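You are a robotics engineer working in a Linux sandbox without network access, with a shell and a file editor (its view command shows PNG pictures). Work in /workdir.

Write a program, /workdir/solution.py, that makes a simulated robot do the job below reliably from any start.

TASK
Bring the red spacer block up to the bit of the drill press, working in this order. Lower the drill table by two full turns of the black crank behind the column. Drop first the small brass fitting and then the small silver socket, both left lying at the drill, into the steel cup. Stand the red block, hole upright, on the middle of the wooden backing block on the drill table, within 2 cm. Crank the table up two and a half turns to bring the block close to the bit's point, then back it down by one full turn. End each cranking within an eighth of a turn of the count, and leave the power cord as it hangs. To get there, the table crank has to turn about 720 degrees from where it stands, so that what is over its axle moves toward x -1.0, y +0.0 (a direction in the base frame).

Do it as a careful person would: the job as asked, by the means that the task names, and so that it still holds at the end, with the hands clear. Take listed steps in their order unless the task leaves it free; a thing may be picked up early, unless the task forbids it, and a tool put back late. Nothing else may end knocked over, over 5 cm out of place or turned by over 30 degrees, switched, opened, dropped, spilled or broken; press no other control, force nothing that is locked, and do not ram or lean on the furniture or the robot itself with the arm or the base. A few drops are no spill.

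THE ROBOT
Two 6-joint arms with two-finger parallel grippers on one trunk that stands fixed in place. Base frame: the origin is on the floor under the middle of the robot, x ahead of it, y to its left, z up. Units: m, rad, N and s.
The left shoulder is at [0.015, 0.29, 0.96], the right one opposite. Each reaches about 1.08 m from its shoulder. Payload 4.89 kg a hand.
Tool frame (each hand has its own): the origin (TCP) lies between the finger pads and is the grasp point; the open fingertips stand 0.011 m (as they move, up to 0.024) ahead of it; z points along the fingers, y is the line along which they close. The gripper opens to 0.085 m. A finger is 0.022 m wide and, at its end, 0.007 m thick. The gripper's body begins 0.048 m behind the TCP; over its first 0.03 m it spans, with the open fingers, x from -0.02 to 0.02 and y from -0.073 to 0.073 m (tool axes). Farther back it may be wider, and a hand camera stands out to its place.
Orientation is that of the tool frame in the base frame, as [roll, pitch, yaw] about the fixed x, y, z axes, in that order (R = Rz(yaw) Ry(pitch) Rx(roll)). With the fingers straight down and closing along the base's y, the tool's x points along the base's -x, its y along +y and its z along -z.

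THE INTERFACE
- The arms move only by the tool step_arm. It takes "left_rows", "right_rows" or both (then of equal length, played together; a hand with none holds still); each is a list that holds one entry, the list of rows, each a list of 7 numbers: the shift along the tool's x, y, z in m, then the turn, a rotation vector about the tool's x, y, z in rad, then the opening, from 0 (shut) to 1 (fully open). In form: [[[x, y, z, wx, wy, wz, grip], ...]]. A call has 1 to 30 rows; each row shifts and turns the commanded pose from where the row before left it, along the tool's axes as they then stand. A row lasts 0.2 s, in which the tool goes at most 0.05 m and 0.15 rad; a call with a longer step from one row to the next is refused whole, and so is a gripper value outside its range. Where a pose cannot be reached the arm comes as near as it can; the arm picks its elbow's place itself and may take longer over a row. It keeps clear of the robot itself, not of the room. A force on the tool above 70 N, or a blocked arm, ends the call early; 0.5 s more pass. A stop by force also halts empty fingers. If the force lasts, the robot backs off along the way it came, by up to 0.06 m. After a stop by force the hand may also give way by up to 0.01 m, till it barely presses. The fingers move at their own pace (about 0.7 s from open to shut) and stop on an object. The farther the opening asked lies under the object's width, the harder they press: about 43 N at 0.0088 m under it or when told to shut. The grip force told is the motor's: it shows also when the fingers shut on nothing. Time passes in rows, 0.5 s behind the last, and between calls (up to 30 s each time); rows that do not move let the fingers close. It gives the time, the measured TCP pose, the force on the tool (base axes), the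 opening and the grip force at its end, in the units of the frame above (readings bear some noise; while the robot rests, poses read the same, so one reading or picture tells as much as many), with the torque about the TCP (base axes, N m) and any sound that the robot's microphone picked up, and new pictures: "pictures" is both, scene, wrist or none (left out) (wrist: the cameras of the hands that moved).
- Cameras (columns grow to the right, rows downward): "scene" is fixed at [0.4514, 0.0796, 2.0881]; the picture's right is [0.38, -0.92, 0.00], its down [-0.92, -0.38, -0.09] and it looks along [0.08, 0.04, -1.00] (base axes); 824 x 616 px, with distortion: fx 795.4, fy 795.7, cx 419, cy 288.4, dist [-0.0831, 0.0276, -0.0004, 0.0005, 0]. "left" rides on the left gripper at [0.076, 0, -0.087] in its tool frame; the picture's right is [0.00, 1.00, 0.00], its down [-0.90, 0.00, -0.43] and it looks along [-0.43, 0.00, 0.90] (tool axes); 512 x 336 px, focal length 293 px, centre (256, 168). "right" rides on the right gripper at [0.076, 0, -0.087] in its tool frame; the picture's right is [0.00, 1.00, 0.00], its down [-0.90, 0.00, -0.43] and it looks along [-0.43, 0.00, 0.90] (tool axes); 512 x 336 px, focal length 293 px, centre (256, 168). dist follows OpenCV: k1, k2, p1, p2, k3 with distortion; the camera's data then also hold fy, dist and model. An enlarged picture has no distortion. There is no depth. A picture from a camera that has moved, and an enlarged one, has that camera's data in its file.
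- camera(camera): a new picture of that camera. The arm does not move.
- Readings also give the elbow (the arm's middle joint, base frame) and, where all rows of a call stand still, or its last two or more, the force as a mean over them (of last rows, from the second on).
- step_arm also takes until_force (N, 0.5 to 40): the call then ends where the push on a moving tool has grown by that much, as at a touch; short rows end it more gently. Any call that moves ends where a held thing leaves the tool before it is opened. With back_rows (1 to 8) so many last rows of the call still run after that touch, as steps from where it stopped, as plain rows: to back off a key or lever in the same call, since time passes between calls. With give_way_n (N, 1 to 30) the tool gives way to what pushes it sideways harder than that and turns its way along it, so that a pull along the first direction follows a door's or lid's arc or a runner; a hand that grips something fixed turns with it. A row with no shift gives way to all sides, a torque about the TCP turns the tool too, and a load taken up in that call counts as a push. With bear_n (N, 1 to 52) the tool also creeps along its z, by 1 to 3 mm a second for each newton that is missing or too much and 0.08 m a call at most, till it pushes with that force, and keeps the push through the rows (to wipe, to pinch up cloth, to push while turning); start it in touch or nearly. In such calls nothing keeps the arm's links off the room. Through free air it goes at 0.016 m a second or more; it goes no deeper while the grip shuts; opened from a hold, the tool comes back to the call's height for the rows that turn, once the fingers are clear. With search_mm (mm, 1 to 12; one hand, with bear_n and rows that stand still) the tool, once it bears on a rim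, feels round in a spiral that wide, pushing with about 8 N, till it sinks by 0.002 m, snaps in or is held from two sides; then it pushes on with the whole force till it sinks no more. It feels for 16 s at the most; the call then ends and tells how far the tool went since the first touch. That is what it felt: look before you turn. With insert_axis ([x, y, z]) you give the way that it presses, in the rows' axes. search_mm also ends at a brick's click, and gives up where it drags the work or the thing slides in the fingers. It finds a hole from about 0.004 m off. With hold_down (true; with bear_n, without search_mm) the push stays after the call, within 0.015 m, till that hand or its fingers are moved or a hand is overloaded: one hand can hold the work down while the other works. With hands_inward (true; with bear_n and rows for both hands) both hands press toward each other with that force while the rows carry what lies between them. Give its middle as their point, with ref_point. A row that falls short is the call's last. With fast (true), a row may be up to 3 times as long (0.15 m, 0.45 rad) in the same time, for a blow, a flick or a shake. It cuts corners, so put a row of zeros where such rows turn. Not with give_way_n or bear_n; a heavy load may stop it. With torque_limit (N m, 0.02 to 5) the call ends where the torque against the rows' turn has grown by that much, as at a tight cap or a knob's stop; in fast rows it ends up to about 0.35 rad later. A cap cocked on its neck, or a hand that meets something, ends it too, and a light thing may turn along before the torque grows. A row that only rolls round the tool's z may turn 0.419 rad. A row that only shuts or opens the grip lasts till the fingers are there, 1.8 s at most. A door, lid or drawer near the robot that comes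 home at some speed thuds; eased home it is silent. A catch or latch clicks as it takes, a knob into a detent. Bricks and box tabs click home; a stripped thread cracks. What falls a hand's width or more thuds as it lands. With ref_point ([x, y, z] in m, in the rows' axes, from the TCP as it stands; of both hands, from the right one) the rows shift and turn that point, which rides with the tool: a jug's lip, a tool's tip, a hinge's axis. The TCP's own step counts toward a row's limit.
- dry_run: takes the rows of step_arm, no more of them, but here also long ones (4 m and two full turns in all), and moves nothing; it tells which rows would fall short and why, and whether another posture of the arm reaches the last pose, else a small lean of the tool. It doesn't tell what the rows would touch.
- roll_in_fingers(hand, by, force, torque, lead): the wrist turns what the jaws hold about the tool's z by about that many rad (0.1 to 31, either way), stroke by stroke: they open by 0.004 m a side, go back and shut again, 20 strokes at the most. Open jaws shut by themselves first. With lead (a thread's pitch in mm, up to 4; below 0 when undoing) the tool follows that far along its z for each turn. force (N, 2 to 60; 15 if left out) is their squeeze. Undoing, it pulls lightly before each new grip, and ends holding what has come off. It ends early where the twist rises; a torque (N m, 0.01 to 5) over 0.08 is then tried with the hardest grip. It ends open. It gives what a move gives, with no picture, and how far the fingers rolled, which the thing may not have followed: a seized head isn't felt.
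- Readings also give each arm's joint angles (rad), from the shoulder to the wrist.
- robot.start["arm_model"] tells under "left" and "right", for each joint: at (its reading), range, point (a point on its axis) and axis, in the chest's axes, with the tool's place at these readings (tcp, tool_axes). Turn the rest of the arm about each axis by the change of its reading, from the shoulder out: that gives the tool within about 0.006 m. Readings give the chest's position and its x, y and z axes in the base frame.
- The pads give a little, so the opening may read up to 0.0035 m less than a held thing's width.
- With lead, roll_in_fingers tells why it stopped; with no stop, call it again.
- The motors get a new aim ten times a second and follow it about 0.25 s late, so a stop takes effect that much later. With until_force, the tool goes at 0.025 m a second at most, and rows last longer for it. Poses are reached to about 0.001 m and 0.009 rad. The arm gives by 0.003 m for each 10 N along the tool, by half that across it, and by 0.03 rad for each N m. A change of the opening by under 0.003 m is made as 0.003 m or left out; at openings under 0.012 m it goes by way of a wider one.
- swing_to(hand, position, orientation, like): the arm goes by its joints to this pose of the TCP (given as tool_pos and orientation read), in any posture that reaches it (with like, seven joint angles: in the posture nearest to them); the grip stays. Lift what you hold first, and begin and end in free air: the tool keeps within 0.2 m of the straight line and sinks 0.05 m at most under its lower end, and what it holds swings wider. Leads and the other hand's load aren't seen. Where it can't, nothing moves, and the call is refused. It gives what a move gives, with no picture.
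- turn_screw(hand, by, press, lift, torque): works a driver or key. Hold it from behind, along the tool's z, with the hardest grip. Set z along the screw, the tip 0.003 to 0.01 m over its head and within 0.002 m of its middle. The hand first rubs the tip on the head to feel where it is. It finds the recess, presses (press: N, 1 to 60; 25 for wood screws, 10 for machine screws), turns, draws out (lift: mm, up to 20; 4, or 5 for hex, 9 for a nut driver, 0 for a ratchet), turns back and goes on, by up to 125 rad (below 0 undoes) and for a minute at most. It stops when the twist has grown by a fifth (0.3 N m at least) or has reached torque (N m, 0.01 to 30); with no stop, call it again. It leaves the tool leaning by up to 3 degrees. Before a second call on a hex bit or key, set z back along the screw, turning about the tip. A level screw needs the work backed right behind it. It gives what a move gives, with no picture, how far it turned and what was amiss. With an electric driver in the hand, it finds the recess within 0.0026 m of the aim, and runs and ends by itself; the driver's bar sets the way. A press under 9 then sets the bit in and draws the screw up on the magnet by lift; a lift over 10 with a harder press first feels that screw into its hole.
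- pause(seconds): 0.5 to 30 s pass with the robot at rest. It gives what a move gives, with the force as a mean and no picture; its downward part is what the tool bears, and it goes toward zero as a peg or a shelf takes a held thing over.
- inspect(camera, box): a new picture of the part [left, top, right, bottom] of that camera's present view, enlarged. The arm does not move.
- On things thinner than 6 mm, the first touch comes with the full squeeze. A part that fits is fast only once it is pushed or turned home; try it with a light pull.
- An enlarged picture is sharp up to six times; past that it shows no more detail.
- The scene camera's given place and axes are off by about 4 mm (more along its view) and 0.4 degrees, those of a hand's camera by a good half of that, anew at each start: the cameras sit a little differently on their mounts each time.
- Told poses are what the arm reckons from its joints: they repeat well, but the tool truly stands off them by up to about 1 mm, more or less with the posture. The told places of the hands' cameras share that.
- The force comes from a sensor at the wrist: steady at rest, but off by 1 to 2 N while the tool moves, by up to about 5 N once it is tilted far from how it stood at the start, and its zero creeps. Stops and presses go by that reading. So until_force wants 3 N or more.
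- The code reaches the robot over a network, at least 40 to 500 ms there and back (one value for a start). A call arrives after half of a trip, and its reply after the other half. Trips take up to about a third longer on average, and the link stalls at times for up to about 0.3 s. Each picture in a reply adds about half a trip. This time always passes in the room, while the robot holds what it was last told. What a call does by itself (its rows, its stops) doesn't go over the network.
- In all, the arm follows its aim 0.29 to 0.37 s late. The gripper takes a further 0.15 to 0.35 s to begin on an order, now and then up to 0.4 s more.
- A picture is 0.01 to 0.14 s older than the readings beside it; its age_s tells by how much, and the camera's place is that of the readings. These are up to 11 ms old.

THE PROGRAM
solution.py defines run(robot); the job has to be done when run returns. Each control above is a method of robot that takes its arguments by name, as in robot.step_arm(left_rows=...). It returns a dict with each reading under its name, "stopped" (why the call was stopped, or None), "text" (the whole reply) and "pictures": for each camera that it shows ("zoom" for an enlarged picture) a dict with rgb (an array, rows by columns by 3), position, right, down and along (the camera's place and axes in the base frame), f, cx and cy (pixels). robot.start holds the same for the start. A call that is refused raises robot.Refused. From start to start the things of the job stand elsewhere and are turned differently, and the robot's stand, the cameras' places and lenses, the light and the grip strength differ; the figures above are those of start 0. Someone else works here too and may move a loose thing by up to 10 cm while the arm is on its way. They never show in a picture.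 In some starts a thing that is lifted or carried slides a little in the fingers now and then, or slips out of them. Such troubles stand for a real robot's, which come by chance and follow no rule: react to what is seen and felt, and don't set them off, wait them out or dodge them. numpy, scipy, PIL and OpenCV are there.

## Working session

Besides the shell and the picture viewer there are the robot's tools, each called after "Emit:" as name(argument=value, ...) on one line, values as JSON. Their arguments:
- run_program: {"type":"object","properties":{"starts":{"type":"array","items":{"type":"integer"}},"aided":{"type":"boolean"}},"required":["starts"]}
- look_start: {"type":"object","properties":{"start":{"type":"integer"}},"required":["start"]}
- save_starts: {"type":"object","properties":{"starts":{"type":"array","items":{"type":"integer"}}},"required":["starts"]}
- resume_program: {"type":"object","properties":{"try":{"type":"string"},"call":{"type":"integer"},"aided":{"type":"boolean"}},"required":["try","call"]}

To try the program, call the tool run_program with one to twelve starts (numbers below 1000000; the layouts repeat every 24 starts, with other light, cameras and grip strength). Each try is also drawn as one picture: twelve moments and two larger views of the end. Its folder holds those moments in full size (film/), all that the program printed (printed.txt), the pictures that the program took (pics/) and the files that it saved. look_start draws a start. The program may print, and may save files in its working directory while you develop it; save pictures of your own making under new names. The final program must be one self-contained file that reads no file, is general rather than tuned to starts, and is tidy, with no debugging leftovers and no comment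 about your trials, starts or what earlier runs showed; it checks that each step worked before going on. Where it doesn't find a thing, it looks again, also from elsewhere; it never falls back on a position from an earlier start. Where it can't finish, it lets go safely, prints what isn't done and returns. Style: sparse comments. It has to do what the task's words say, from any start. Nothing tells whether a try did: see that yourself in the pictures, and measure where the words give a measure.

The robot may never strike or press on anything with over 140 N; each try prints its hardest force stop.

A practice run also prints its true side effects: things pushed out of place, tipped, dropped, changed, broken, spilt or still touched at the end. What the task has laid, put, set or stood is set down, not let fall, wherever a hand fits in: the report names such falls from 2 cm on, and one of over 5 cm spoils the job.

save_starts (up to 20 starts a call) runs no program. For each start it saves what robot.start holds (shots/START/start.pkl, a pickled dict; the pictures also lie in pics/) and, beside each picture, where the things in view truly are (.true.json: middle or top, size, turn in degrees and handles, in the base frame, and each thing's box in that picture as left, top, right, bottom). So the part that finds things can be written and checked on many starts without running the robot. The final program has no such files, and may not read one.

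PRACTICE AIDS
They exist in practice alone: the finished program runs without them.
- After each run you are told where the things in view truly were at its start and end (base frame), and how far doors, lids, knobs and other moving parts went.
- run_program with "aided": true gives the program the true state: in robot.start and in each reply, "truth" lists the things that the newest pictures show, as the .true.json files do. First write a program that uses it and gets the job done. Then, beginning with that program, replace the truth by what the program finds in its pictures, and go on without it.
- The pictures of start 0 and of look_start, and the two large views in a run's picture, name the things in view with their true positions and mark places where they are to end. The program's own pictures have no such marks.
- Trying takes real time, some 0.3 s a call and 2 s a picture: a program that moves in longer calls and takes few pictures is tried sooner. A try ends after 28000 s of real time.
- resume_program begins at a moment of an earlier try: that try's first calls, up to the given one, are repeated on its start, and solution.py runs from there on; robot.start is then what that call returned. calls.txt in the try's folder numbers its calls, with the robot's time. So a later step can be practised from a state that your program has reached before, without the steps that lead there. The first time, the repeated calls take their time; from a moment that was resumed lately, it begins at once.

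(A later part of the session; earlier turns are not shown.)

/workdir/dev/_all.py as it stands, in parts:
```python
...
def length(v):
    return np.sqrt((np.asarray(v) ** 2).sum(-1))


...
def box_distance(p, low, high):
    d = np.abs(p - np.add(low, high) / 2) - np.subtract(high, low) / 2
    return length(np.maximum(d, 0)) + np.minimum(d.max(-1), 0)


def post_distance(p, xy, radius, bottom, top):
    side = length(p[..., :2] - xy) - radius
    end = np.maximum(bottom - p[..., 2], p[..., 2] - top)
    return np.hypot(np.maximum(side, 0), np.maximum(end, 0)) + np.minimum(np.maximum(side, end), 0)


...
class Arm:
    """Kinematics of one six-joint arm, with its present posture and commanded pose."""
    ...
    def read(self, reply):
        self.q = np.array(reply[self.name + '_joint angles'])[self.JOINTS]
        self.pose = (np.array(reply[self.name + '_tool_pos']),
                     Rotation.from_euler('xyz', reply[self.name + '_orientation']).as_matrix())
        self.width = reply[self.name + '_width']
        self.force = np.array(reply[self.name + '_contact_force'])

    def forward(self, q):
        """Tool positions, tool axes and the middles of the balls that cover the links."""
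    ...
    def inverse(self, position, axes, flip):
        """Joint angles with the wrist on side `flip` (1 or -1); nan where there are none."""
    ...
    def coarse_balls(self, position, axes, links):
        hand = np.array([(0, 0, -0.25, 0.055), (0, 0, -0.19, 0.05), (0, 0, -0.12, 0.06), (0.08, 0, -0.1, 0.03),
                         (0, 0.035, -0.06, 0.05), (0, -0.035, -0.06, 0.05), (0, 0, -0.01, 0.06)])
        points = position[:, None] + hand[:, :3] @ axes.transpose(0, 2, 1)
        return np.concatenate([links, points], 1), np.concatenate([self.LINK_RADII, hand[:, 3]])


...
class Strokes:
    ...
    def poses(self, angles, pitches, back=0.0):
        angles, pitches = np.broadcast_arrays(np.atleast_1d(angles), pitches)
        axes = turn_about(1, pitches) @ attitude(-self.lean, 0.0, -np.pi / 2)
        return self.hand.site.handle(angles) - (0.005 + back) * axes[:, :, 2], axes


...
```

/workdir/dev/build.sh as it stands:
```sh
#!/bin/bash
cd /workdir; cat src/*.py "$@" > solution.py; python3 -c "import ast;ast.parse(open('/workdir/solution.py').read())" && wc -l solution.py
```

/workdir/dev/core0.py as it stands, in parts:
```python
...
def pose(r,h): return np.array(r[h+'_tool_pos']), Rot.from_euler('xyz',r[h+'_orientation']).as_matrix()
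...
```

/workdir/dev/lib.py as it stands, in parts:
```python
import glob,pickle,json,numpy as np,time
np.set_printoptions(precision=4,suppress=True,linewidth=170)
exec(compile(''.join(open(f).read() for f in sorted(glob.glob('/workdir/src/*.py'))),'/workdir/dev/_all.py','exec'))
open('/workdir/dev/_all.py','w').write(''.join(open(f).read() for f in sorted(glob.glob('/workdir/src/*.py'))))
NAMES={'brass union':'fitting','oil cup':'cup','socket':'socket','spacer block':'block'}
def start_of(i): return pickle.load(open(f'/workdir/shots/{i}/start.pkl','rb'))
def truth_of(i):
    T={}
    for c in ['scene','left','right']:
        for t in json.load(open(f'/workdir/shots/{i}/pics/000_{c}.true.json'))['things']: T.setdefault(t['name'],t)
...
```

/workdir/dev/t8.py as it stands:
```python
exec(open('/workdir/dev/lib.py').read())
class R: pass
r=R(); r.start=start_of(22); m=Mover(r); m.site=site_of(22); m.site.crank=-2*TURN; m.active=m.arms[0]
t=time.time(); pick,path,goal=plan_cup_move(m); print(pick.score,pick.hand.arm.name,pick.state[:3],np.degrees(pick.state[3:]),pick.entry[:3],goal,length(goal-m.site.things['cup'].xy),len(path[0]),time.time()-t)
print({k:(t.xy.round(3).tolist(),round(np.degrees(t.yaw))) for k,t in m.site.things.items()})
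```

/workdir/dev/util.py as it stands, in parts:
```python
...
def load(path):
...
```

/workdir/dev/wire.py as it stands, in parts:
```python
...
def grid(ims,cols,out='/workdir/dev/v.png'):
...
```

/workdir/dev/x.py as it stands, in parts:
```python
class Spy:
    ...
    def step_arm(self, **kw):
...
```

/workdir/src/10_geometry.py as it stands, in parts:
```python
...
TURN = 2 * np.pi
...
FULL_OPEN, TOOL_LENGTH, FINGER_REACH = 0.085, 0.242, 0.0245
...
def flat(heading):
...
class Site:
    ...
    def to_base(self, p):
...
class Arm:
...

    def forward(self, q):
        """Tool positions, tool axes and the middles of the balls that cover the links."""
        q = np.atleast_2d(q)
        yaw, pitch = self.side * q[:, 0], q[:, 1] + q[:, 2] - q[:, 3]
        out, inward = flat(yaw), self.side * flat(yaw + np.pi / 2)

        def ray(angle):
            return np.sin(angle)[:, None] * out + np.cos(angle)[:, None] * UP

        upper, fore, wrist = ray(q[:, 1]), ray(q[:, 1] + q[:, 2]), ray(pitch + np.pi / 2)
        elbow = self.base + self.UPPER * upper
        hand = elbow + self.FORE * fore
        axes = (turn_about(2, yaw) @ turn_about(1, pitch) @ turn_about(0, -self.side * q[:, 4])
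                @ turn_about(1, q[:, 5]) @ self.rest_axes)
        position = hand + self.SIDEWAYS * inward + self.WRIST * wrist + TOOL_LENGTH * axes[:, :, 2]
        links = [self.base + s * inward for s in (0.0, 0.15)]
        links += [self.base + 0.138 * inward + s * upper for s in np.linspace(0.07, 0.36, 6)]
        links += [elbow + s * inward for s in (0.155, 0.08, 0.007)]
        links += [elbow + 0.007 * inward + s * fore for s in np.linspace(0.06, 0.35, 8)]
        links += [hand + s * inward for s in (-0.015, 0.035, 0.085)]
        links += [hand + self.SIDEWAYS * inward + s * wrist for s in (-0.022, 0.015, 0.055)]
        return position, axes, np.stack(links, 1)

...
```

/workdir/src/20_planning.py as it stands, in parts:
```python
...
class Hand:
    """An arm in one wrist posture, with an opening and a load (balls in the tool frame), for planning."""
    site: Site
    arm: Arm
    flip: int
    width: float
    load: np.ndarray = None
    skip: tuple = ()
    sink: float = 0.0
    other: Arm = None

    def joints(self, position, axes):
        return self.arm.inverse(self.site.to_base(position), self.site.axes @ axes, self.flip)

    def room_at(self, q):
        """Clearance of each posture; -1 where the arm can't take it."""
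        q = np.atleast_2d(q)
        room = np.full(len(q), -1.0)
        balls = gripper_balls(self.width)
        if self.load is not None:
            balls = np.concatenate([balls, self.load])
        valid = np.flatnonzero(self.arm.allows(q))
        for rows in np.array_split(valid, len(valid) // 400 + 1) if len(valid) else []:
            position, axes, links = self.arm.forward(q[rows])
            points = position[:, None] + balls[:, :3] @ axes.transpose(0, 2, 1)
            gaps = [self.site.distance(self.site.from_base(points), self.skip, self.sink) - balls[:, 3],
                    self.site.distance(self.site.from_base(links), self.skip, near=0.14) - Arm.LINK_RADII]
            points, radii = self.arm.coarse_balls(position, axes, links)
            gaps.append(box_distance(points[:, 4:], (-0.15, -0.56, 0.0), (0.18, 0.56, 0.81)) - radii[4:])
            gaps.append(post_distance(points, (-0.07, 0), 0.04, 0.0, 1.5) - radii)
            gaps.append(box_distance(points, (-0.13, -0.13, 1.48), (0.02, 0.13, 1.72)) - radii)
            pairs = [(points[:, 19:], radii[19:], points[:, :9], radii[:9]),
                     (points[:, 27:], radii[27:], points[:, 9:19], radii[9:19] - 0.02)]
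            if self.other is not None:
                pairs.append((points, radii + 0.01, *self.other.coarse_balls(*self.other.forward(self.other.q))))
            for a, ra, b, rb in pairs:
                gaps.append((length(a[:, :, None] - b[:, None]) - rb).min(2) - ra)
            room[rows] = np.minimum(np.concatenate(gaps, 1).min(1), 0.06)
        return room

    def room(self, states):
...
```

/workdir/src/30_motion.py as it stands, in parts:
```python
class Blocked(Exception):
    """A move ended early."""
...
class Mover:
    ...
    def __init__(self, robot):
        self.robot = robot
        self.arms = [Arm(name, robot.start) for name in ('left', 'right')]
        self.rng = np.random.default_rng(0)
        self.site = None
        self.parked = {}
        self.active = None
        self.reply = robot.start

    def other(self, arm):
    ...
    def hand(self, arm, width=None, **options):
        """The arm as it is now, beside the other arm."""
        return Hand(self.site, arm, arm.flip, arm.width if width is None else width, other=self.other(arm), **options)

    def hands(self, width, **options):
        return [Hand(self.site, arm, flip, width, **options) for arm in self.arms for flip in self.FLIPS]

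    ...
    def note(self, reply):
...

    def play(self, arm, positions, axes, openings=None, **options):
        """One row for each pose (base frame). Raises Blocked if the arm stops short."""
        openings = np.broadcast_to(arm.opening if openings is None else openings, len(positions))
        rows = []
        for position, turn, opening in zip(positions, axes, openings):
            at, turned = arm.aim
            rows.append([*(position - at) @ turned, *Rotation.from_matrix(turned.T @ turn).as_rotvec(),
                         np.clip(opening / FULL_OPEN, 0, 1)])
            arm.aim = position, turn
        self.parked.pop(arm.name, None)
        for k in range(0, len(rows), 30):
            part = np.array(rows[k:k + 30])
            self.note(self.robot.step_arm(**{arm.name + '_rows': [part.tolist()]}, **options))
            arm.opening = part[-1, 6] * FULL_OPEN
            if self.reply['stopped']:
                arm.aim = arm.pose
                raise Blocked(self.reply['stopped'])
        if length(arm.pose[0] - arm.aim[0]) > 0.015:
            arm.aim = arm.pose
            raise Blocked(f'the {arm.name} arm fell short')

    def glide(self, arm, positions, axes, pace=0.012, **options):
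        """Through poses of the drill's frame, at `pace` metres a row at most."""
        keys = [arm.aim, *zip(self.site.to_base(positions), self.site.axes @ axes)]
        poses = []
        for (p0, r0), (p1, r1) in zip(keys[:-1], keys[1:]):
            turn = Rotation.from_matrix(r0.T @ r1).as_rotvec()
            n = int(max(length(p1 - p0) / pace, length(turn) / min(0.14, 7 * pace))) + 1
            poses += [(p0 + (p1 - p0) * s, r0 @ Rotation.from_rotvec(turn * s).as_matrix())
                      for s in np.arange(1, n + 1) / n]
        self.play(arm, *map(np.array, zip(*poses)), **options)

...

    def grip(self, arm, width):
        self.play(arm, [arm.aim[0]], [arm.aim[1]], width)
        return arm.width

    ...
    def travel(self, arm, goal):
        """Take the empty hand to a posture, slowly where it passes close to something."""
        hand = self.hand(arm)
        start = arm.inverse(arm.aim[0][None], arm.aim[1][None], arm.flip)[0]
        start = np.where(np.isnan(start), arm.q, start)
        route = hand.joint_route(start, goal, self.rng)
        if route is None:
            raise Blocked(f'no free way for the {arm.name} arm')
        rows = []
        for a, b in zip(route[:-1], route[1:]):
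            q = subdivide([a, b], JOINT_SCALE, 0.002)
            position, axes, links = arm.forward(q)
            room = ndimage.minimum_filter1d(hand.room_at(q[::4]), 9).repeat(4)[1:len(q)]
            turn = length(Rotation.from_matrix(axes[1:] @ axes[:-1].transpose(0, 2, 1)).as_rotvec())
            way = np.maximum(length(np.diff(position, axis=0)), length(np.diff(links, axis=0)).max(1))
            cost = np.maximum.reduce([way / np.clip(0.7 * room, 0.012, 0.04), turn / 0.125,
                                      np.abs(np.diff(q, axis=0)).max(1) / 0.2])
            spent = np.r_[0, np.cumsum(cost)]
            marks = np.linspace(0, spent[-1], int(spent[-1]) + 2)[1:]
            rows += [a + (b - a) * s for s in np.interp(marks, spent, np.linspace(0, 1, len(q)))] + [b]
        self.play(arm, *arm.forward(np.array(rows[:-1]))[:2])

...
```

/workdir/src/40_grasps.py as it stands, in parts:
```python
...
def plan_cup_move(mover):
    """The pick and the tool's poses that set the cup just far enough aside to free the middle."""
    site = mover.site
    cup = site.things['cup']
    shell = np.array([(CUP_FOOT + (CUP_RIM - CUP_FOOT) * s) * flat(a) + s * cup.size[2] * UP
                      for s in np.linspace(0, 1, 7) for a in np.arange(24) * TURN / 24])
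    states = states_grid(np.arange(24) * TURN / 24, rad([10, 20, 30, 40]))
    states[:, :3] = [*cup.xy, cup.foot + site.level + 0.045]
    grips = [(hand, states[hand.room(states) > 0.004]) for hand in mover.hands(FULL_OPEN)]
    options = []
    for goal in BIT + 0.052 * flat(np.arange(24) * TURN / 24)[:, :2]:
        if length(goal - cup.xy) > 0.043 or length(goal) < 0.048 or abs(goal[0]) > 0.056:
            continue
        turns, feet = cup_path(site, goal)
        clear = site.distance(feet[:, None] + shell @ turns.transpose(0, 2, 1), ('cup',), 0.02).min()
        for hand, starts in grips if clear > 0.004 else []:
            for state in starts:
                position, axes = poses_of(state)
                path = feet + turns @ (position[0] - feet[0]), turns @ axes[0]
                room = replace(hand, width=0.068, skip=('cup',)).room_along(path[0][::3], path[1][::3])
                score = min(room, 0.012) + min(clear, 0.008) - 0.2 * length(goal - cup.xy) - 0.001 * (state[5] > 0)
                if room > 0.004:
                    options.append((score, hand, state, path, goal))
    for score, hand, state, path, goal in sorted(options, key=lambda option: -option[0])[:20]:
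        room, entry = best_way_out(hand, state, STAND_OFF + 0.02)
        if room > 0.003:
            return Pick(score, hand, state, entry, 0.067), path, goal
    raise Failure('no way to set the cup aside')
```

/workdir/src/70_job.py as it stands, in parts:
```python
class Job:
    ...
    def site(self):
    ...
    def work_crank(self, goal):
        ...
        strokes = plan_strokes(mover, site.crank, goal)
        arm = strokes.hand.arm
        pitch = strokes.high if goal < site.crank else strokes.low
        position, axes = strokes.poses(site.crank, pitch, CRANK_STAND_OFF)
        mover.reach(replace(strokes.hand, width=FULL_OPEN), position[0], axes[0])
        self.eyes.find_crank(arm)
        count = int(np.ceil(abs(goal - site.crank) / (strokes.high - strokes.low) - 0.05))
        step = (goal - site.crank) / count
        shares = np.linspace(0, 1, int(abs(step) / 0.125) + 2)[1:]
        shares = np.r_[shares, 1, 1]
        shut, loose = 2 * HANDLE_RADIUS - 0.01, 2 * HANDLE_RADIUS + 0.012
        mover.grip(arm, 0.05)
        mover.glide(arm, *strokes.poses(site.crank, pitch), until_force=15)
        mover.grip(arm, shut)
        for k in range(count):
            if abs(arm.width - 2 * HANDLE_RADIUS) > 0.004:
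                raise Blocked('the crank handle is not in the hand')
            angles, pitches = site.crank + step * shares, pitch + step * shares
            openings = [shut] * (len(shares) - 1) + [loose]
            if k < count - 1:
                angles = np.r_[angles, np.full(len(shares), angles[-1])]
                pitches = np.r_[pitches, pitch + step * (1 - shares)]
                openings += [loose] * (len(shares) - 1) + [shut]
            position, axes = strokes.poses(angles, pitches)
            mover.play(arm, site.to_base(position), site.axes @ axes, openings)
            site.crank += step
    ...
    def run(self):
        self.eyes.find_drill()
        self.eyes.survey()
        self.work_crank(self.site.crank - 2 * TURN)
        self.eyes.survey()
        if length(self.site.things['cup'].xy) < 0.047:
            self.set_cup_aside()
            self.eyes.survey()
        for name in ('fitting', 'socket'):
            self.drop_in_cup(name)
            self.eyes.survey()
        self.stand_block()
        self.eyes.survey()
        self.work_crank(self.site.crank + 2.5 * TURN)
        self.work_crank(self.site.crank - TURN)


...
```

Emit:
run_program(starts=[4,6], aided=true)

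```text
start 4: the program ran to its end; ended at 43 s after 20 calls; force stops 0; side effects: none; picture: runs/009_start4/film.png
truly, at the start (base frame, m): table crank middle [0.754, 0.305, 1.013], turned to -0.0 degrees (shut -2160.0, open 720.0); brass union middle [0.78, -0.056, 1.138], turned 54.0 degrees; oil cup middle [0.797, 0.026, 1.169], turned 85.0 degrees; socket middle [0.72, -0.036, 1.145], turned -2.0 degrees; spacer block middle [0.645, -0.011, 1.106], turned 90.0 degrees; wooden backing block middle [0.77, -0.04, 1.112], turned 90.0 degrees; drill chuck middle [0.774, -0.041, 1.331], turned to 0.0 degrees (shut 0.0, open 360.0)
truly, at the end (base frame, m): table crank middle [0.754, 0.305, 1.013], turned to -0.0 degrees (shut -2160.0, open 720.0); brass union middle [0.78, -0.056, 1.138], turned 54.0 degrees; oil cup middle [0.797, 0.026, 1.169], turned 85.0 degrees; socket middle [0.72, -0.036, 1.145], turned -2.0 degrees; spacer block middle [0.645, -0.011, 1.106], turned 90.0 degrees; wooden backing block middle [0.77, -0.04, 1.112], turned 90.0 degrees; drill chuck middle [0.774, -0.041, 1.331], turned to 0.0 degrees (shut 0.0, open 360.0); drill table middle [0.78, 0.062, 1.041], slid to -0.0 (shut -0.09, open 0.03)
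truly, parts that move: table crank turns from -2160 (shut) to 720 (open) degrees: -0 at the start, -0 to -0 on the way, -0 at the end; drill chuck turns from 0 (shut) to 360 (open) degrees: 0 at the start, 0 to 0 on the way, 0 at the end; drill table slides from -90 (shut) to 30 (open) mm: -0 at the start, -0 to -0 on the way, -0 at the end
"solution.py", line 1070, in short | File "solution.py", line 1019, in survey | File "solution.py", line 580, in reach | File "solution.py", line 558, in travel | File "solution.py", line 504, in play <run_path>.Blocked: the right arm fell short

start 6: the program ran to its end; ended at 149 s after 65 calls; force stops 0; side effects: none; picture: runs/009_start6/film.png
truly, at the start (base frame, m): table crank middle [0.704, 0.355, 1.013], turned to -0.0 degrees (shut -2160.0, open 720.0); brass union middle [0.713, -0.045, 1.138], turned 37.0 degrees; oil cup middle [0.739, 0.062, 1.169], turned 103.0 degrees; socket middle [0.665, 0.03, 1.145], turned -180.0 degrees; spacer block middle [0.595, 0.039, 1.106], turned 90.0 degrees; wooden backing block middle [0.72, 0.01, 1.112], turned 90.0 degrees; drill chuck middle [0.724, 0.009, 1.331], turned to 0.0 degrees (shut 0.0, open 360.0)
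truly, at the end (base frame, m): table crank middle [0.703, 0.355, 0.983], turned to -718.8 degrees (shut -2160.0, open 720.0); brass union middle [0.713, -0.045, 1.108], turned 37.0 degrees; oil cup middle [0.739, 0.062, 1.139], turned 103.0 degrees; socket middle [0.665, 0.03, 1.116], turned -180.0 degrees; spacer block middle [0.595, 0.039, 1.076], turned 90.0 degrees; wooden backing block middle [0.72, 0.01, 1.083], turned 90.0 degrees; drill press cord middle [0.849, 0.364, 1.048]; drill table middle [0.73, 0.112, 1.011], slid to -0.0299 (shut -0.09, open 0.03); drill press plug middle [0.9, 0.603, 0.728], turned 0.0 degrees
truly, parts that move: table crank turns from -2160 (shut) to 720 (open) degrees: -0 at the start, -718.8 to -0 on the way, -718.8 at the end; drill chuck turns from 0 (shut) to 360 (open) degrees: 0 at the start, 0 to 0 on the way, 0 at the end; drill table slides from -90 (shut) to 30 (open) mm: -0 at the start, -29.9 to -0 on the way, -29.9 at the end
```

```bash
cd /workdir; python3 - <<'E'
import numpy as np,pickle,glob
np.set_printoptions(precision=1,suppress=True,linewidth=200)
for s in (4,6):
    d=sorted(glob.glob(f'runs/*_start{s}'))[-1]; T=pickle.load(open(d+'/text.pkl','rb')); D=open(d+'/dry.txt').read()
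    import re
    D=re.split(r'\n(?=\d+ \[)',D)
    for k,(r,aims) in enumerate(T):
        e=[(np.array(r[n+'_tool_pos'])-a[0])*1000 for n,a in zip(('left','right'),aims)]
        print(s,*e,D[k][:330].replace('\n',' '))
E
```

```text
4 [-0.2  0.1 -0.1] [0.  0.  0.1] 0 ['left_rows'] 8: every row is in reach
4 [-0.1 -0.1 -0. ] [-1.  -0.  -0.5] 1 ['right_rows'] 18: every row is in reach
4 [-0.1  0.  -0. ] [-1.  -0.1 -0.1] 2 ['right_rows'] 13: every row is in reach
4 [25.3 94.7 33.4] [-0.7 -0.2  0.2] 3 ['left_rows'] 30: every row is in reach
4 [0.6 0.4 0.2] [-0.6  0.1  0.1] 4 ['left_rows'] 4: every row is in reach
4 [54.1  6.2  4.1] [-0.5  0.1  0.1] 5 ['left_rows'] 30: every row is in reach
4 [-0.1  0.4 -0.1] [-0.5  0.1  0.3] 6 ['left_rows'] 3: every row is in reach
4 [ 0.1  0.5 -0. ] [  -8.4 -178.    26. ] 7 ['right_rows'] 30: every row is in reach
4 [ 0.   0.5 -0. ] [ -2.2 -45.1   8.7] 8 ['right_rows'] 12: right hand would fall short: row 8 (row 8: the arm would meet the robot's body; short by 0.019 m and 0.122 rad; another posture of the arm reaches the last pose) 
6 [ 0.2 -0.7 -0.4] [ 0.  -0.1  0. ] 0 ['left_rows'] 7: every row is in reach
6 [ 0.1 -0.2 -0.3] [-1.2 -0.3 -0.1] 1 ['right_rows'] 18: every row is in reach
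6 [-0.  -0.2 -0.3] [ 72.6 -78.2 100.7] 2 ['right_rows'] 30: every row is in reach
6 [-0.  -0.2 -0.3] [-0.5 -0.7 -0.5] 3 ['right_rows'] 21: every row is in reach
6 [-0.   0.1 -0.4] [ 1.4 -5.4 -2.1] 4 ['right_rows'] 14: right hand would fall short: row 14 (row 14: the arm would meet the robot's body; short by 0.006 m and 0.035 rad; no clear posture reaches the last pose from here; it does with the tool turned by [0.105, -0.07, 0.227] rad about the base axes)
6 [ 0.3 -0.4 -0.3] [ 9.  -9.5 -2.3] 5 ['right_rows'] 18: every row is in reach
6 [-12.7  28.7  16.8] [ 8.9 -9.4 -2.3] 6 ['left_rows'] 30: every row is in reach
6 [0.2 0.2 0.1] [ 8.9 -9.4 -2.3] 7 ['left_rows'] 3: every row is in reach
6 [-0.   0.2  0.1] [ 9.  -9.4 -2.3] 8 ['left_rows'] 1: every row is in reach
6 [-0.   0.  -0.4] [ 9.  -9.4 -2.3] 9 ['left_rows'] 7: every row is in reach
6 [ 0.1  0.  -0.6] [ 9.  -9.4 -2.3] 10 ['left_rows'] 1: every row is in reach
6 [-0.5 -0.4 -0.1] [ 8.9 -9.4 -2.3] 11 ['left_rows'] 18: every row is in reach
6 [-1.2 -0.2 -0.4] [ 8.8 -9.4 -2.3] 12 ['left_rows'] 18: every row is in reach
6 [-0.5 -0.7  0.6] [ 8.9 -9.4 -2.3] 13 ['left_rows'] 18: every row is in reach
6 [0.8 0.1 4.9] [ 8.9 -9.5 -2.3] 14 ['left_rows'] 18: every row is in reach
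6 [-0.1  0.   2.6] [ 8.9 -9.4 -2.3] 15 ['left_rows'] 18: every row is in reach
6 [ 0.1 -0.3  2.1] [ 9.  -9.4 -2.3] 16 ['left_rows'] 18: every row is in reach
6 [-1.6 -0.9  0.5] [ 9.  -9.3 -2.3] 17 ['left_rows'] 18: every row is in reach
6 [-1.1 -0.4  0.4] [ 9.  -9.3 -2.3] 18 ['left_rows'] 18: every row is in reach
6 [-0.6 -0.4  3.3] [ 8.9 -9.4 -2.3] 19 ['left_rows'] 18: every row is in reach
6 [-1.1 -0.8  3. ] [ 8.9 -9.3 -2.3] 20 ['left_rows'] 18: every row is in reach
6 [-2.4 -0.6  2.2] [ 8.8 -9.3 -2.3] 21 ['left_rows'] 18: every row is in reach
6 [ 0.1 -0.7  6.2] [ 8.9 -9.5 -2.3] 22 ['left_rows'] 18: every row is in reach
6 [-0.5 -0.7  6.3] [ 8.9 -9.5 -2.3] 23 ['left_rows'] 18: every row is in reach
6 [-0.  -0.8  5.7] [ 9.  -9.4 -2.3] 24 ['left_rows'] 18: every row is in reach
6 [-3.4 -0.8  3.3] [ 8.8 -9.3 -2.2] 25 ['left_rows'] 18: every row is in reach
6 [-0.7 -0.5  6.3] [ 8.9 -9.5 -2.3] 26 ['left_rows'] 9: every row is in reach
6 [-0.7 -0.5  6.2] [ 9.  -9.4 -2.3] 27 ['left_rows'] 1: every row is in reach
6 [-0.7 -0.8  6.1] [ 8.9 -9.4 -2.3] 28 ['left_rows'] 7: every row is in reach
6 [-0.7 -0.9  6.1] [ 9.  -9.4 -2.3] 29 ['left_rows'] 1: every row is in reach 
```

```bash
cd /workdir; cat > dev/t9.py <<'E'
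exec(open('/workdir/dev/lib.py').read())
for s,k in ((4,7),(4,8),(6,4)):
    T=pickle.load(open(f'/workdir/runs/009_start{s}/text.pkl','rb')); r,aims=T[k]
    st=start_of(s); a=Arm('right',st); o=Arm('left',st); a.read(r); o.read(r)
    qa=a.inverse(aims[1][0][None],aims[1][1][None],1)[0]
    print(s,k,'q',a.q,'aim q',qa,'pos',a.pose[0],'z',a.pose[1][:,2],'x',a.pose[1][:,0])
    P,Rr=a.coarse_balls(*a.forward(a.q)); P=P[0]
    G=length(P[:,None]-P[None])-Rr[:,None]-Rr[None]
    for nm,A,B in(('hand-base/upper',range(19,32),range(0,9)),('hand-fore',range(27,32),range(9,19)),('fore-base',range(13,19),range(0,2))):
        g=G[np.ix_(A,B)]; i,j=np.unravel_index(g.argmin(),g.shape); print('   ',nm,round(g.min(),3),A[i],B[j])
    print('    box',(box_distance(P[4:], (-0.15, -0.56, 0.0), (0.18, 0.56, 0.81))-Rr[4:]).min().round(3),'mast',(post_distance(P, (-0.07, 0), 0.04, 0.0, 1.5)-Rr).min().round(3),'head',(box_distance(P,(-0.13, -0.13, 1.48), (0.02, 0.13, 1.72))-Rr).min().round(3))
    Q,Rq=o.coarse_balls(*o.forward(o.q)); print('    other',(length(P[:,None]-Q[0][None])-Rr[:,None]-Rq[None]).min().round(3))
E
python3 dev/t9.py
```

```text
4 7 q [ 0.49   0.171  1.382  1.965  2.34  -1.562] aim q [ 0.7401  0.4159  1.2825  2.3124  2.516  -2.2864] pos [ 0.6281 -0.1557  1.2667] z [ 0.5818 -0.4793 -0.6571] x [ 0.0846 -0.7679  0.635 ]
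    hand-base/upper 0.248 22 8
    hand-fore 0.063 27 18
    fore-base 0.343 13 0
    box 0.268 mast 0.165 head 0.087
    other 0.284
4 8 q [ 0.7    0.363  1.306  2.183  2.545 -2.368] aim q [ 0.7401  0.4159  1.2825  2.3124  2.516  -2.2864] pos [ 0.6343 -0.0228  1.2494] z [ 0.7438 -0.4538 -0.4908] x [ 0.5134 -0.0823  0.8542]
    hand-base/upper 0.251 22 8
    hand-fore 0.05 27 18
    fore-base 0.353 13 0
    box 0.259 mast 0.139 head 0.082
    other 0.244
6 4 q [ 0.883  0.565  0.885  1.611  2.611 -1.763] aim q [ 0.8938  0.5888  0.8454  1.5548  2.6384 -1.7083] pos [0.5843 0.1006 1.2609] z [ 0.7181 -0.4839 -0.5002] x [ 0.4176 -0.2754  0.8659]
    hand-base/upper 0.247 22 8
    hand-fore 0.038 29 18
    fore-base 0.397 13 0
    box 0.242 mast 0.101 head 0.102
    other 0.154
```

```bash
cd /workdir; cat runs/007_start3/printed.txt | head -5; tail -n 6 runs/007_start3/calls.txt; python3 - <<'E'
import pickle,sys
sys.path.insert(0,'dev')
from wire import *
L=pickle.load(open('runs/007_start3/log.pkl','rb'))
print([(k,l['label'],l['camera']) for k,l in enumerate(L)][-8:])
E=np.load('runs/007_start3/err.npy'); print((E[-4:,0]*[1e3,1e3,1e3,1e3,1e3,1e3,1,1,1,1]).round(1))
ims=[l['picture']['rgb'] for l in L[-7:] if l['label']!='zoom']
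grid([cv2.resize(i,None,fx=1.25,fy=1.25,interpolation=cv2.INTER_CUBIC) for i in ims],2)
E
```

```text
~~~^^
  File "solution.py", line 958, in run
    self.drop_in_cup(name)
    ~~~~~~~~~~~~~~~~^^^^^^
  File "solution.py", line 913, in drop_in_cup
49 187.5 s step_arm
50 195.7 s step_arm
51 195.8 s camera
52 198.7 s step_arm
53 204.6 s step_arm
54 205.9 s step_arm
[(7, 'crank', 'left'), (8, 'survey', 'right'), (9, 'zoom', 'zoom'), (10, 'survey', 'left'), (11, 'zoom', 'zoom'), (12, 'survey', 'left'), (13, 'zoom', 'zoom'), (14, 'confirm fitting', 'left')]
[[  -0.8   -0.8    4.3   -6.     2.4    3.     5.     1.3    0.     0. ]
 [  -1.3   -0.4    4.4   -6.3    0.4    6.1    4.4    1.2    0.4    0. ]
 [  -1.4   -0.7    7.    -2.7   -2.1    5.2    4.3    2.     4.5    0. ]
 [ -10.6  -78.5  -87.9  -18.5 -151.9  513.9    5.2    1.3    0.2    1. ]]
```

View /workdir/dev/v.png

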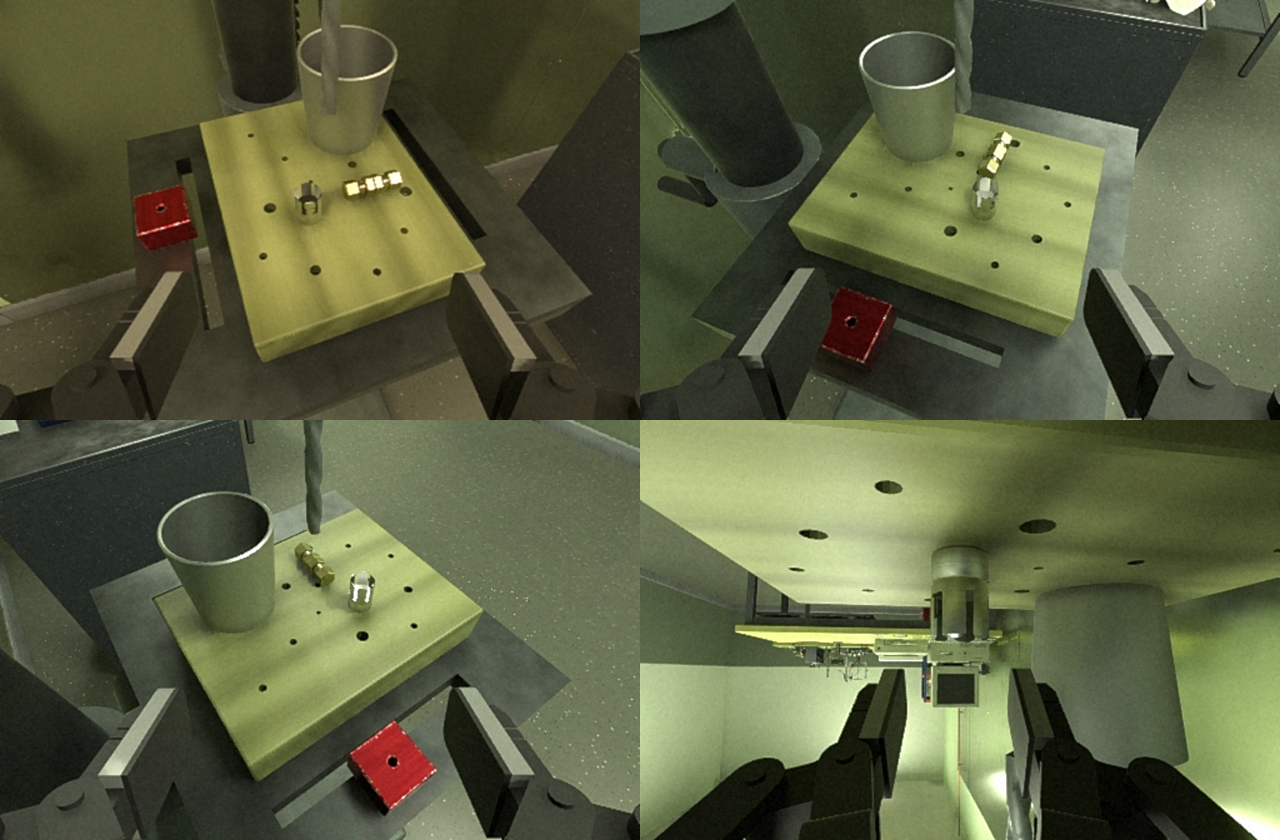

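```bash
cd /workdir; python3 - <<'E'
p='src/30_motion.py'; s=open(p).read()
a=s.index('    def play('); b=s.index('    def glide(')
s=s[:a]+'''    def play(self, arm, positions, axes, openings=None, held=False, **options):
        """One row for each pose (base frame); `held` if the hand is bound to something. Raises Blocked."""
        openings = np.broadcast_to(arm.opening if openings is None else openings, len(positions))
        self.parked.pop(arm.name, None)
        for part in np.array_split(np.arange(len(positions)), (len(positions) + 29) // 30):
            if not held:
                arm.take_up_drift()
            rows, aim = [], arm.aim
            for k in part:
                rows.append([*(positions[k] - aim[0]) @ aim[1], *Rotation.from_matrix(aim[1].T @ axes[k]).as_rotvec(),
                             np.clip(openings[k] / FULL_OPEN, 0, 1)])
                aim = positions[k], axes[k]
            order = {arm.name + '_rows': [np.array(rows).tolist()]}
            if len(rows) > 12 and 'fall short' in self.robot.dry_run(**order)['text']:
                self.body_margin += 0.005
                raise Blocked(f'the {arm.name} arm would fall short')
            self.note(self.robot.step_arm(**order, **options))
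            arm.aim, arm.opening = aim, openings[part[-1]]
            if self.reply['stopped'] or length(arm.pose[0] - aim[0]) > 0.012:
                arm.aim = arm.pose
                raise Blocked(self.reply['stopped'] or f'the {arm.name} arm fell short')

'''+s[b:]
s=s.replace("        self.parked = {}\n","        self.parked = {}\n        self.body_margin = 0.036\n")
s=s.replace("other=self.other(arm), **options)","other=self.other(arm),\n                    body_margin=self.body_margin, **options)")
s=s.replace("return [Hand(self.site, arm, flip, width, **options) for arm in self.arms for flip in self.FLIPS]","return [Hand(self.site, arm, flip, width, body_margin=self.body_margin, **options)\n                for arm in self.arms for flip in self.FLIPS]")
s=s.replace('''    def grip(self, arm, width):
        self.play(arm, [arm.aim[0]], [arm.aim[1]], width)''','''    def grip(self, arm, width):
        self.play(arm, [arm.aim[0]], [arm.aim[1]], width, held=True)''')
s=s.replace("way / np.clip(0.7 * room, 0.012, 0.04), turn / 0.125","way / np.clip(0.7 * room, 0.012, 0.036), turn / 0.115")
s=s.replace("min(0.14, 7 * pace)","min(0.12, 7 * pace)")
open(p,'w').write(s)
p='src/10_geometry.py'; s=open(p).read()
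s=s.replace('''    def forward(self, q):''','''    def take_up_drift(self):
        """Contact can shift the commanded pose, which a free hand then shows."""
        turn = Rotation.from_matrix(self.aim[1].T @ self.pose[1]).magnitude()
        if length(self.pose[0] - self.aim[0]) > 0.0014 or turn > 0.012:
            self.aim = self.pose

    def forward(self, q):''')
open(p,'w').write(s)
p='src/20_planning.py'; s=open(p).read()
s=s.replace("    other: Arm = None\n","    other: Arm = None\n    body_margin: float = 0.0\n")
a=s.index("            gaps.append(box_distance(points[:, 4:]"); b=s.index("            room[rows] =")
s=s[:a]+'''            body = [box_distance(points[:, 4:], (-0.15, -0.56, 0.0), (0.18, 0.56, 0.81)) - radii[4:] + 0.02,
                    post_distance(points, (-0.07, 0), 0.04, 0.0, 1.5) - radii,
                    box_distance(points, (-0.13, -0.13, 1.48), (0.02, 0.13, 1.72)) - radii]
            pairs = [(points[:, 19:], radii[19:], points[:, :9], radii[:9]),
                     (points[:, 27:], radii[27:], points[:, 9:19], radii[9:19])]
            if self.other is not None:
                pairs.append((points, radii, *self.other.coarse_balls(*self.other.forward(self.other.q))))
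            body += [(length(a[:, :, None] - b[:, None]) - rb).min(2) - ra for a, ra, b, rb in pairs]
            gaps += [5 * (gap - self.body_margin) for gap in body]
'''+s[b:]
open(p,'w').write(s)
p='src/70_job.py'; s=open(p).read()
a=s.index("            angles, pitches = site.crank"); b=s.index("        mover.grip(arm, 0.05)\n        mover.glide(arm, *strokes.poses(site.crank, pitch + step")
s=s[:a]+'''            position, axes = strokes.poses(site.crank + step * shares, pitch + step * shares)
            mover.play(arm, site.to_base(position), site.axes @ axes, [shut] * (len(shares) - 1) + [loose], held=True)
            site.crank += step
            if k < count - 1:
                position, axes = strokes.poses(site.crank, pitch + step * (1 - shares))
                mover.play(arm, site.to_base(position), site.axes @ axes, [loose] * (len(shares) - 1) + [shut])
'''+s[b:]
s=s.replace("int(abs(step) / 0.125)","int(abs(step) / 0.115)")
open(p,'w').write(s)
p='src/40_grasps.py'; s=open(p).read()
s=s.replace("BIT + 0.052 * flat(np.arange(24) * TURN / 24)","BIT + 0.045 * flat(np.arange(36) * TURN / 36)").replace("length(goal) < 0.048","length(goal) < 0.045")
open(p,'w').write(s)
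p='src/70_job.py'; s=open(p).read()
s=s.replace("xy) < 0.047","xy) < 0.042")
open(p,'w').write(s)
E
export OMP_NUM_THREADS=1; python3 dev/t8.py; (python3 dev/t7.py "range(0,24,2)" > dev/o1.txt;python3 dev/t5.py "(1,)" "range(0,24,2)" >> dev/o1.txt) & (python3 dev/t7.py "range(1,24,2)" > dev/o2.txt; python3 dev/t5.py "(1,)" "range(1,24,2)" >> dev/o2.txt); wait; grep -h -A1 -E '^(0|1|3|16|23) \[' dev/o1.txt dev/o2.txt; grep -h -E 'FAIL|Error|sc 0.00[0-7]|rr 0.00[0-4]|room 0.00[0-6]' dev/o1.txt dev/o2.txt
```

```text
0.012409333784927267 right [ 0.016 -0.016  1.146] [60. 20.  0.] [-0.0169 -0.073   1.1699] [ 0.0329 -0.0355] 0.02579979424972061 33 1.605147123336792
{'wood': ([0.0, 0.0], 0), 'fitting': ([0.057, 0.086], 158), 'cup': ([0.016, -0.016], -119), 'socket': ([-0.068, -0.068], -110), 'block': ([-0.125, 0.029], 90)}
0 [ 0.72 -0.04] ['left 10 7..53', 'left 10 7..53', 'left 10 0..60'] 0.6s
     right(-0.134 0.062 1.241 h-25 t29 up) left(-0.138 -0.050 1.241 h20 t29 up) right(-0.047 -0.130 1.253 h70 t34 up) 0.7s
--
16 [0.502 0.94 ] ['left 20 30..60', 'left 20 30..60', 'left 20 30..60'] 0.6s
     left(-0.134 0.062 1.241 h-25 t29 up) left(-0.128 -0.074 1.241 h30 t29 up) left(-0.047 -0.130 1.253 h70 t34 up) 0.6s
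--
1 [ 0.67 -0.04] ['left 10 15..60', 'left 10 15..60', 'left 10 7..53'] 0.7s
     right(-0.134 0.062 1.241 h-25 t29 up) left(-0.138 -0.050 1.241 h20 t29 up) right(-0.047 -0.130 1.253 h70 t34 up) 0.8s
3 [0.82 0.01] ['left 10 0..60', 'left 10 0..60', 'left 10 0..60'] 0.6s
     right(-0.134 0.062 1.241 h-25 t29 up) left(-0.138 -0.050 1.241 h20 t29 up) right(-0.047 -0.130 1.253 h70 t34 up) 0.7s
--
23 [ 0.481 -0.538] ['left 10 7..38', 'left 10 7..38', 'left 10 7..38'] 0.9s
     left(-0.113 0.079 1.253 h-35 t34 up) right(-0.096 -0.017 1.290 h10 t62 dn) right(-0.047 -0.130 1.253 h70 t34 up) 1.0s
2 fitting right 1 w0.044/0.066 (-0.029 -0.003 1.128 h79 t39 dn) sc 0.0073 n 4 rr 0.007 (0.042 0.077 1.212 h-11 t40 dn) room 0.014 19.2s
18 block right 1 w0.040/0.062 (-0.133 0.029 1.093 h360 t45 up) sc 0.0105 n 3 rr 0.005 (-0.008 0.002 1.131 h345 t45 up) room 0.005 11.2s
22 fitting left 1 w0.015/0.037 (0.047 0.086 1.129 h358 t46 up) sc 0.0080 n 5 rr 0.005 (0.027 -0.049 1.189 h373 t30 up) room 0.004 11.3s
22 block right 1 w0.040/0.062 (-0.133 0.029 1.093 h360 t45 up) sc 0.0105 n 3 rr 0.005 (-0.007 0.004 1.131 h330 t45 up) room 0.005 7.1s
3 fitting left 1 w0.015/0.037 (0.022 -0.022 1.126 h8 t32 dn) sc 0.0018 n 5 rr 0.001 (0.029 0.054 1.191 h-22 t40 dn) room 0.008 5.8s
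23 fitting right 1 w0.044/0.066 (-0.023 0.016 1.124 h325 t25 up) sc 0.0058 n 4 rr 0.006 (0.041 0.077 1.209 h355 t30 up) room 0.013 4.7s
```

```bash
cd /workdir; dev/build.sh dev/aided.py
```

```text
1061 solution.py
```

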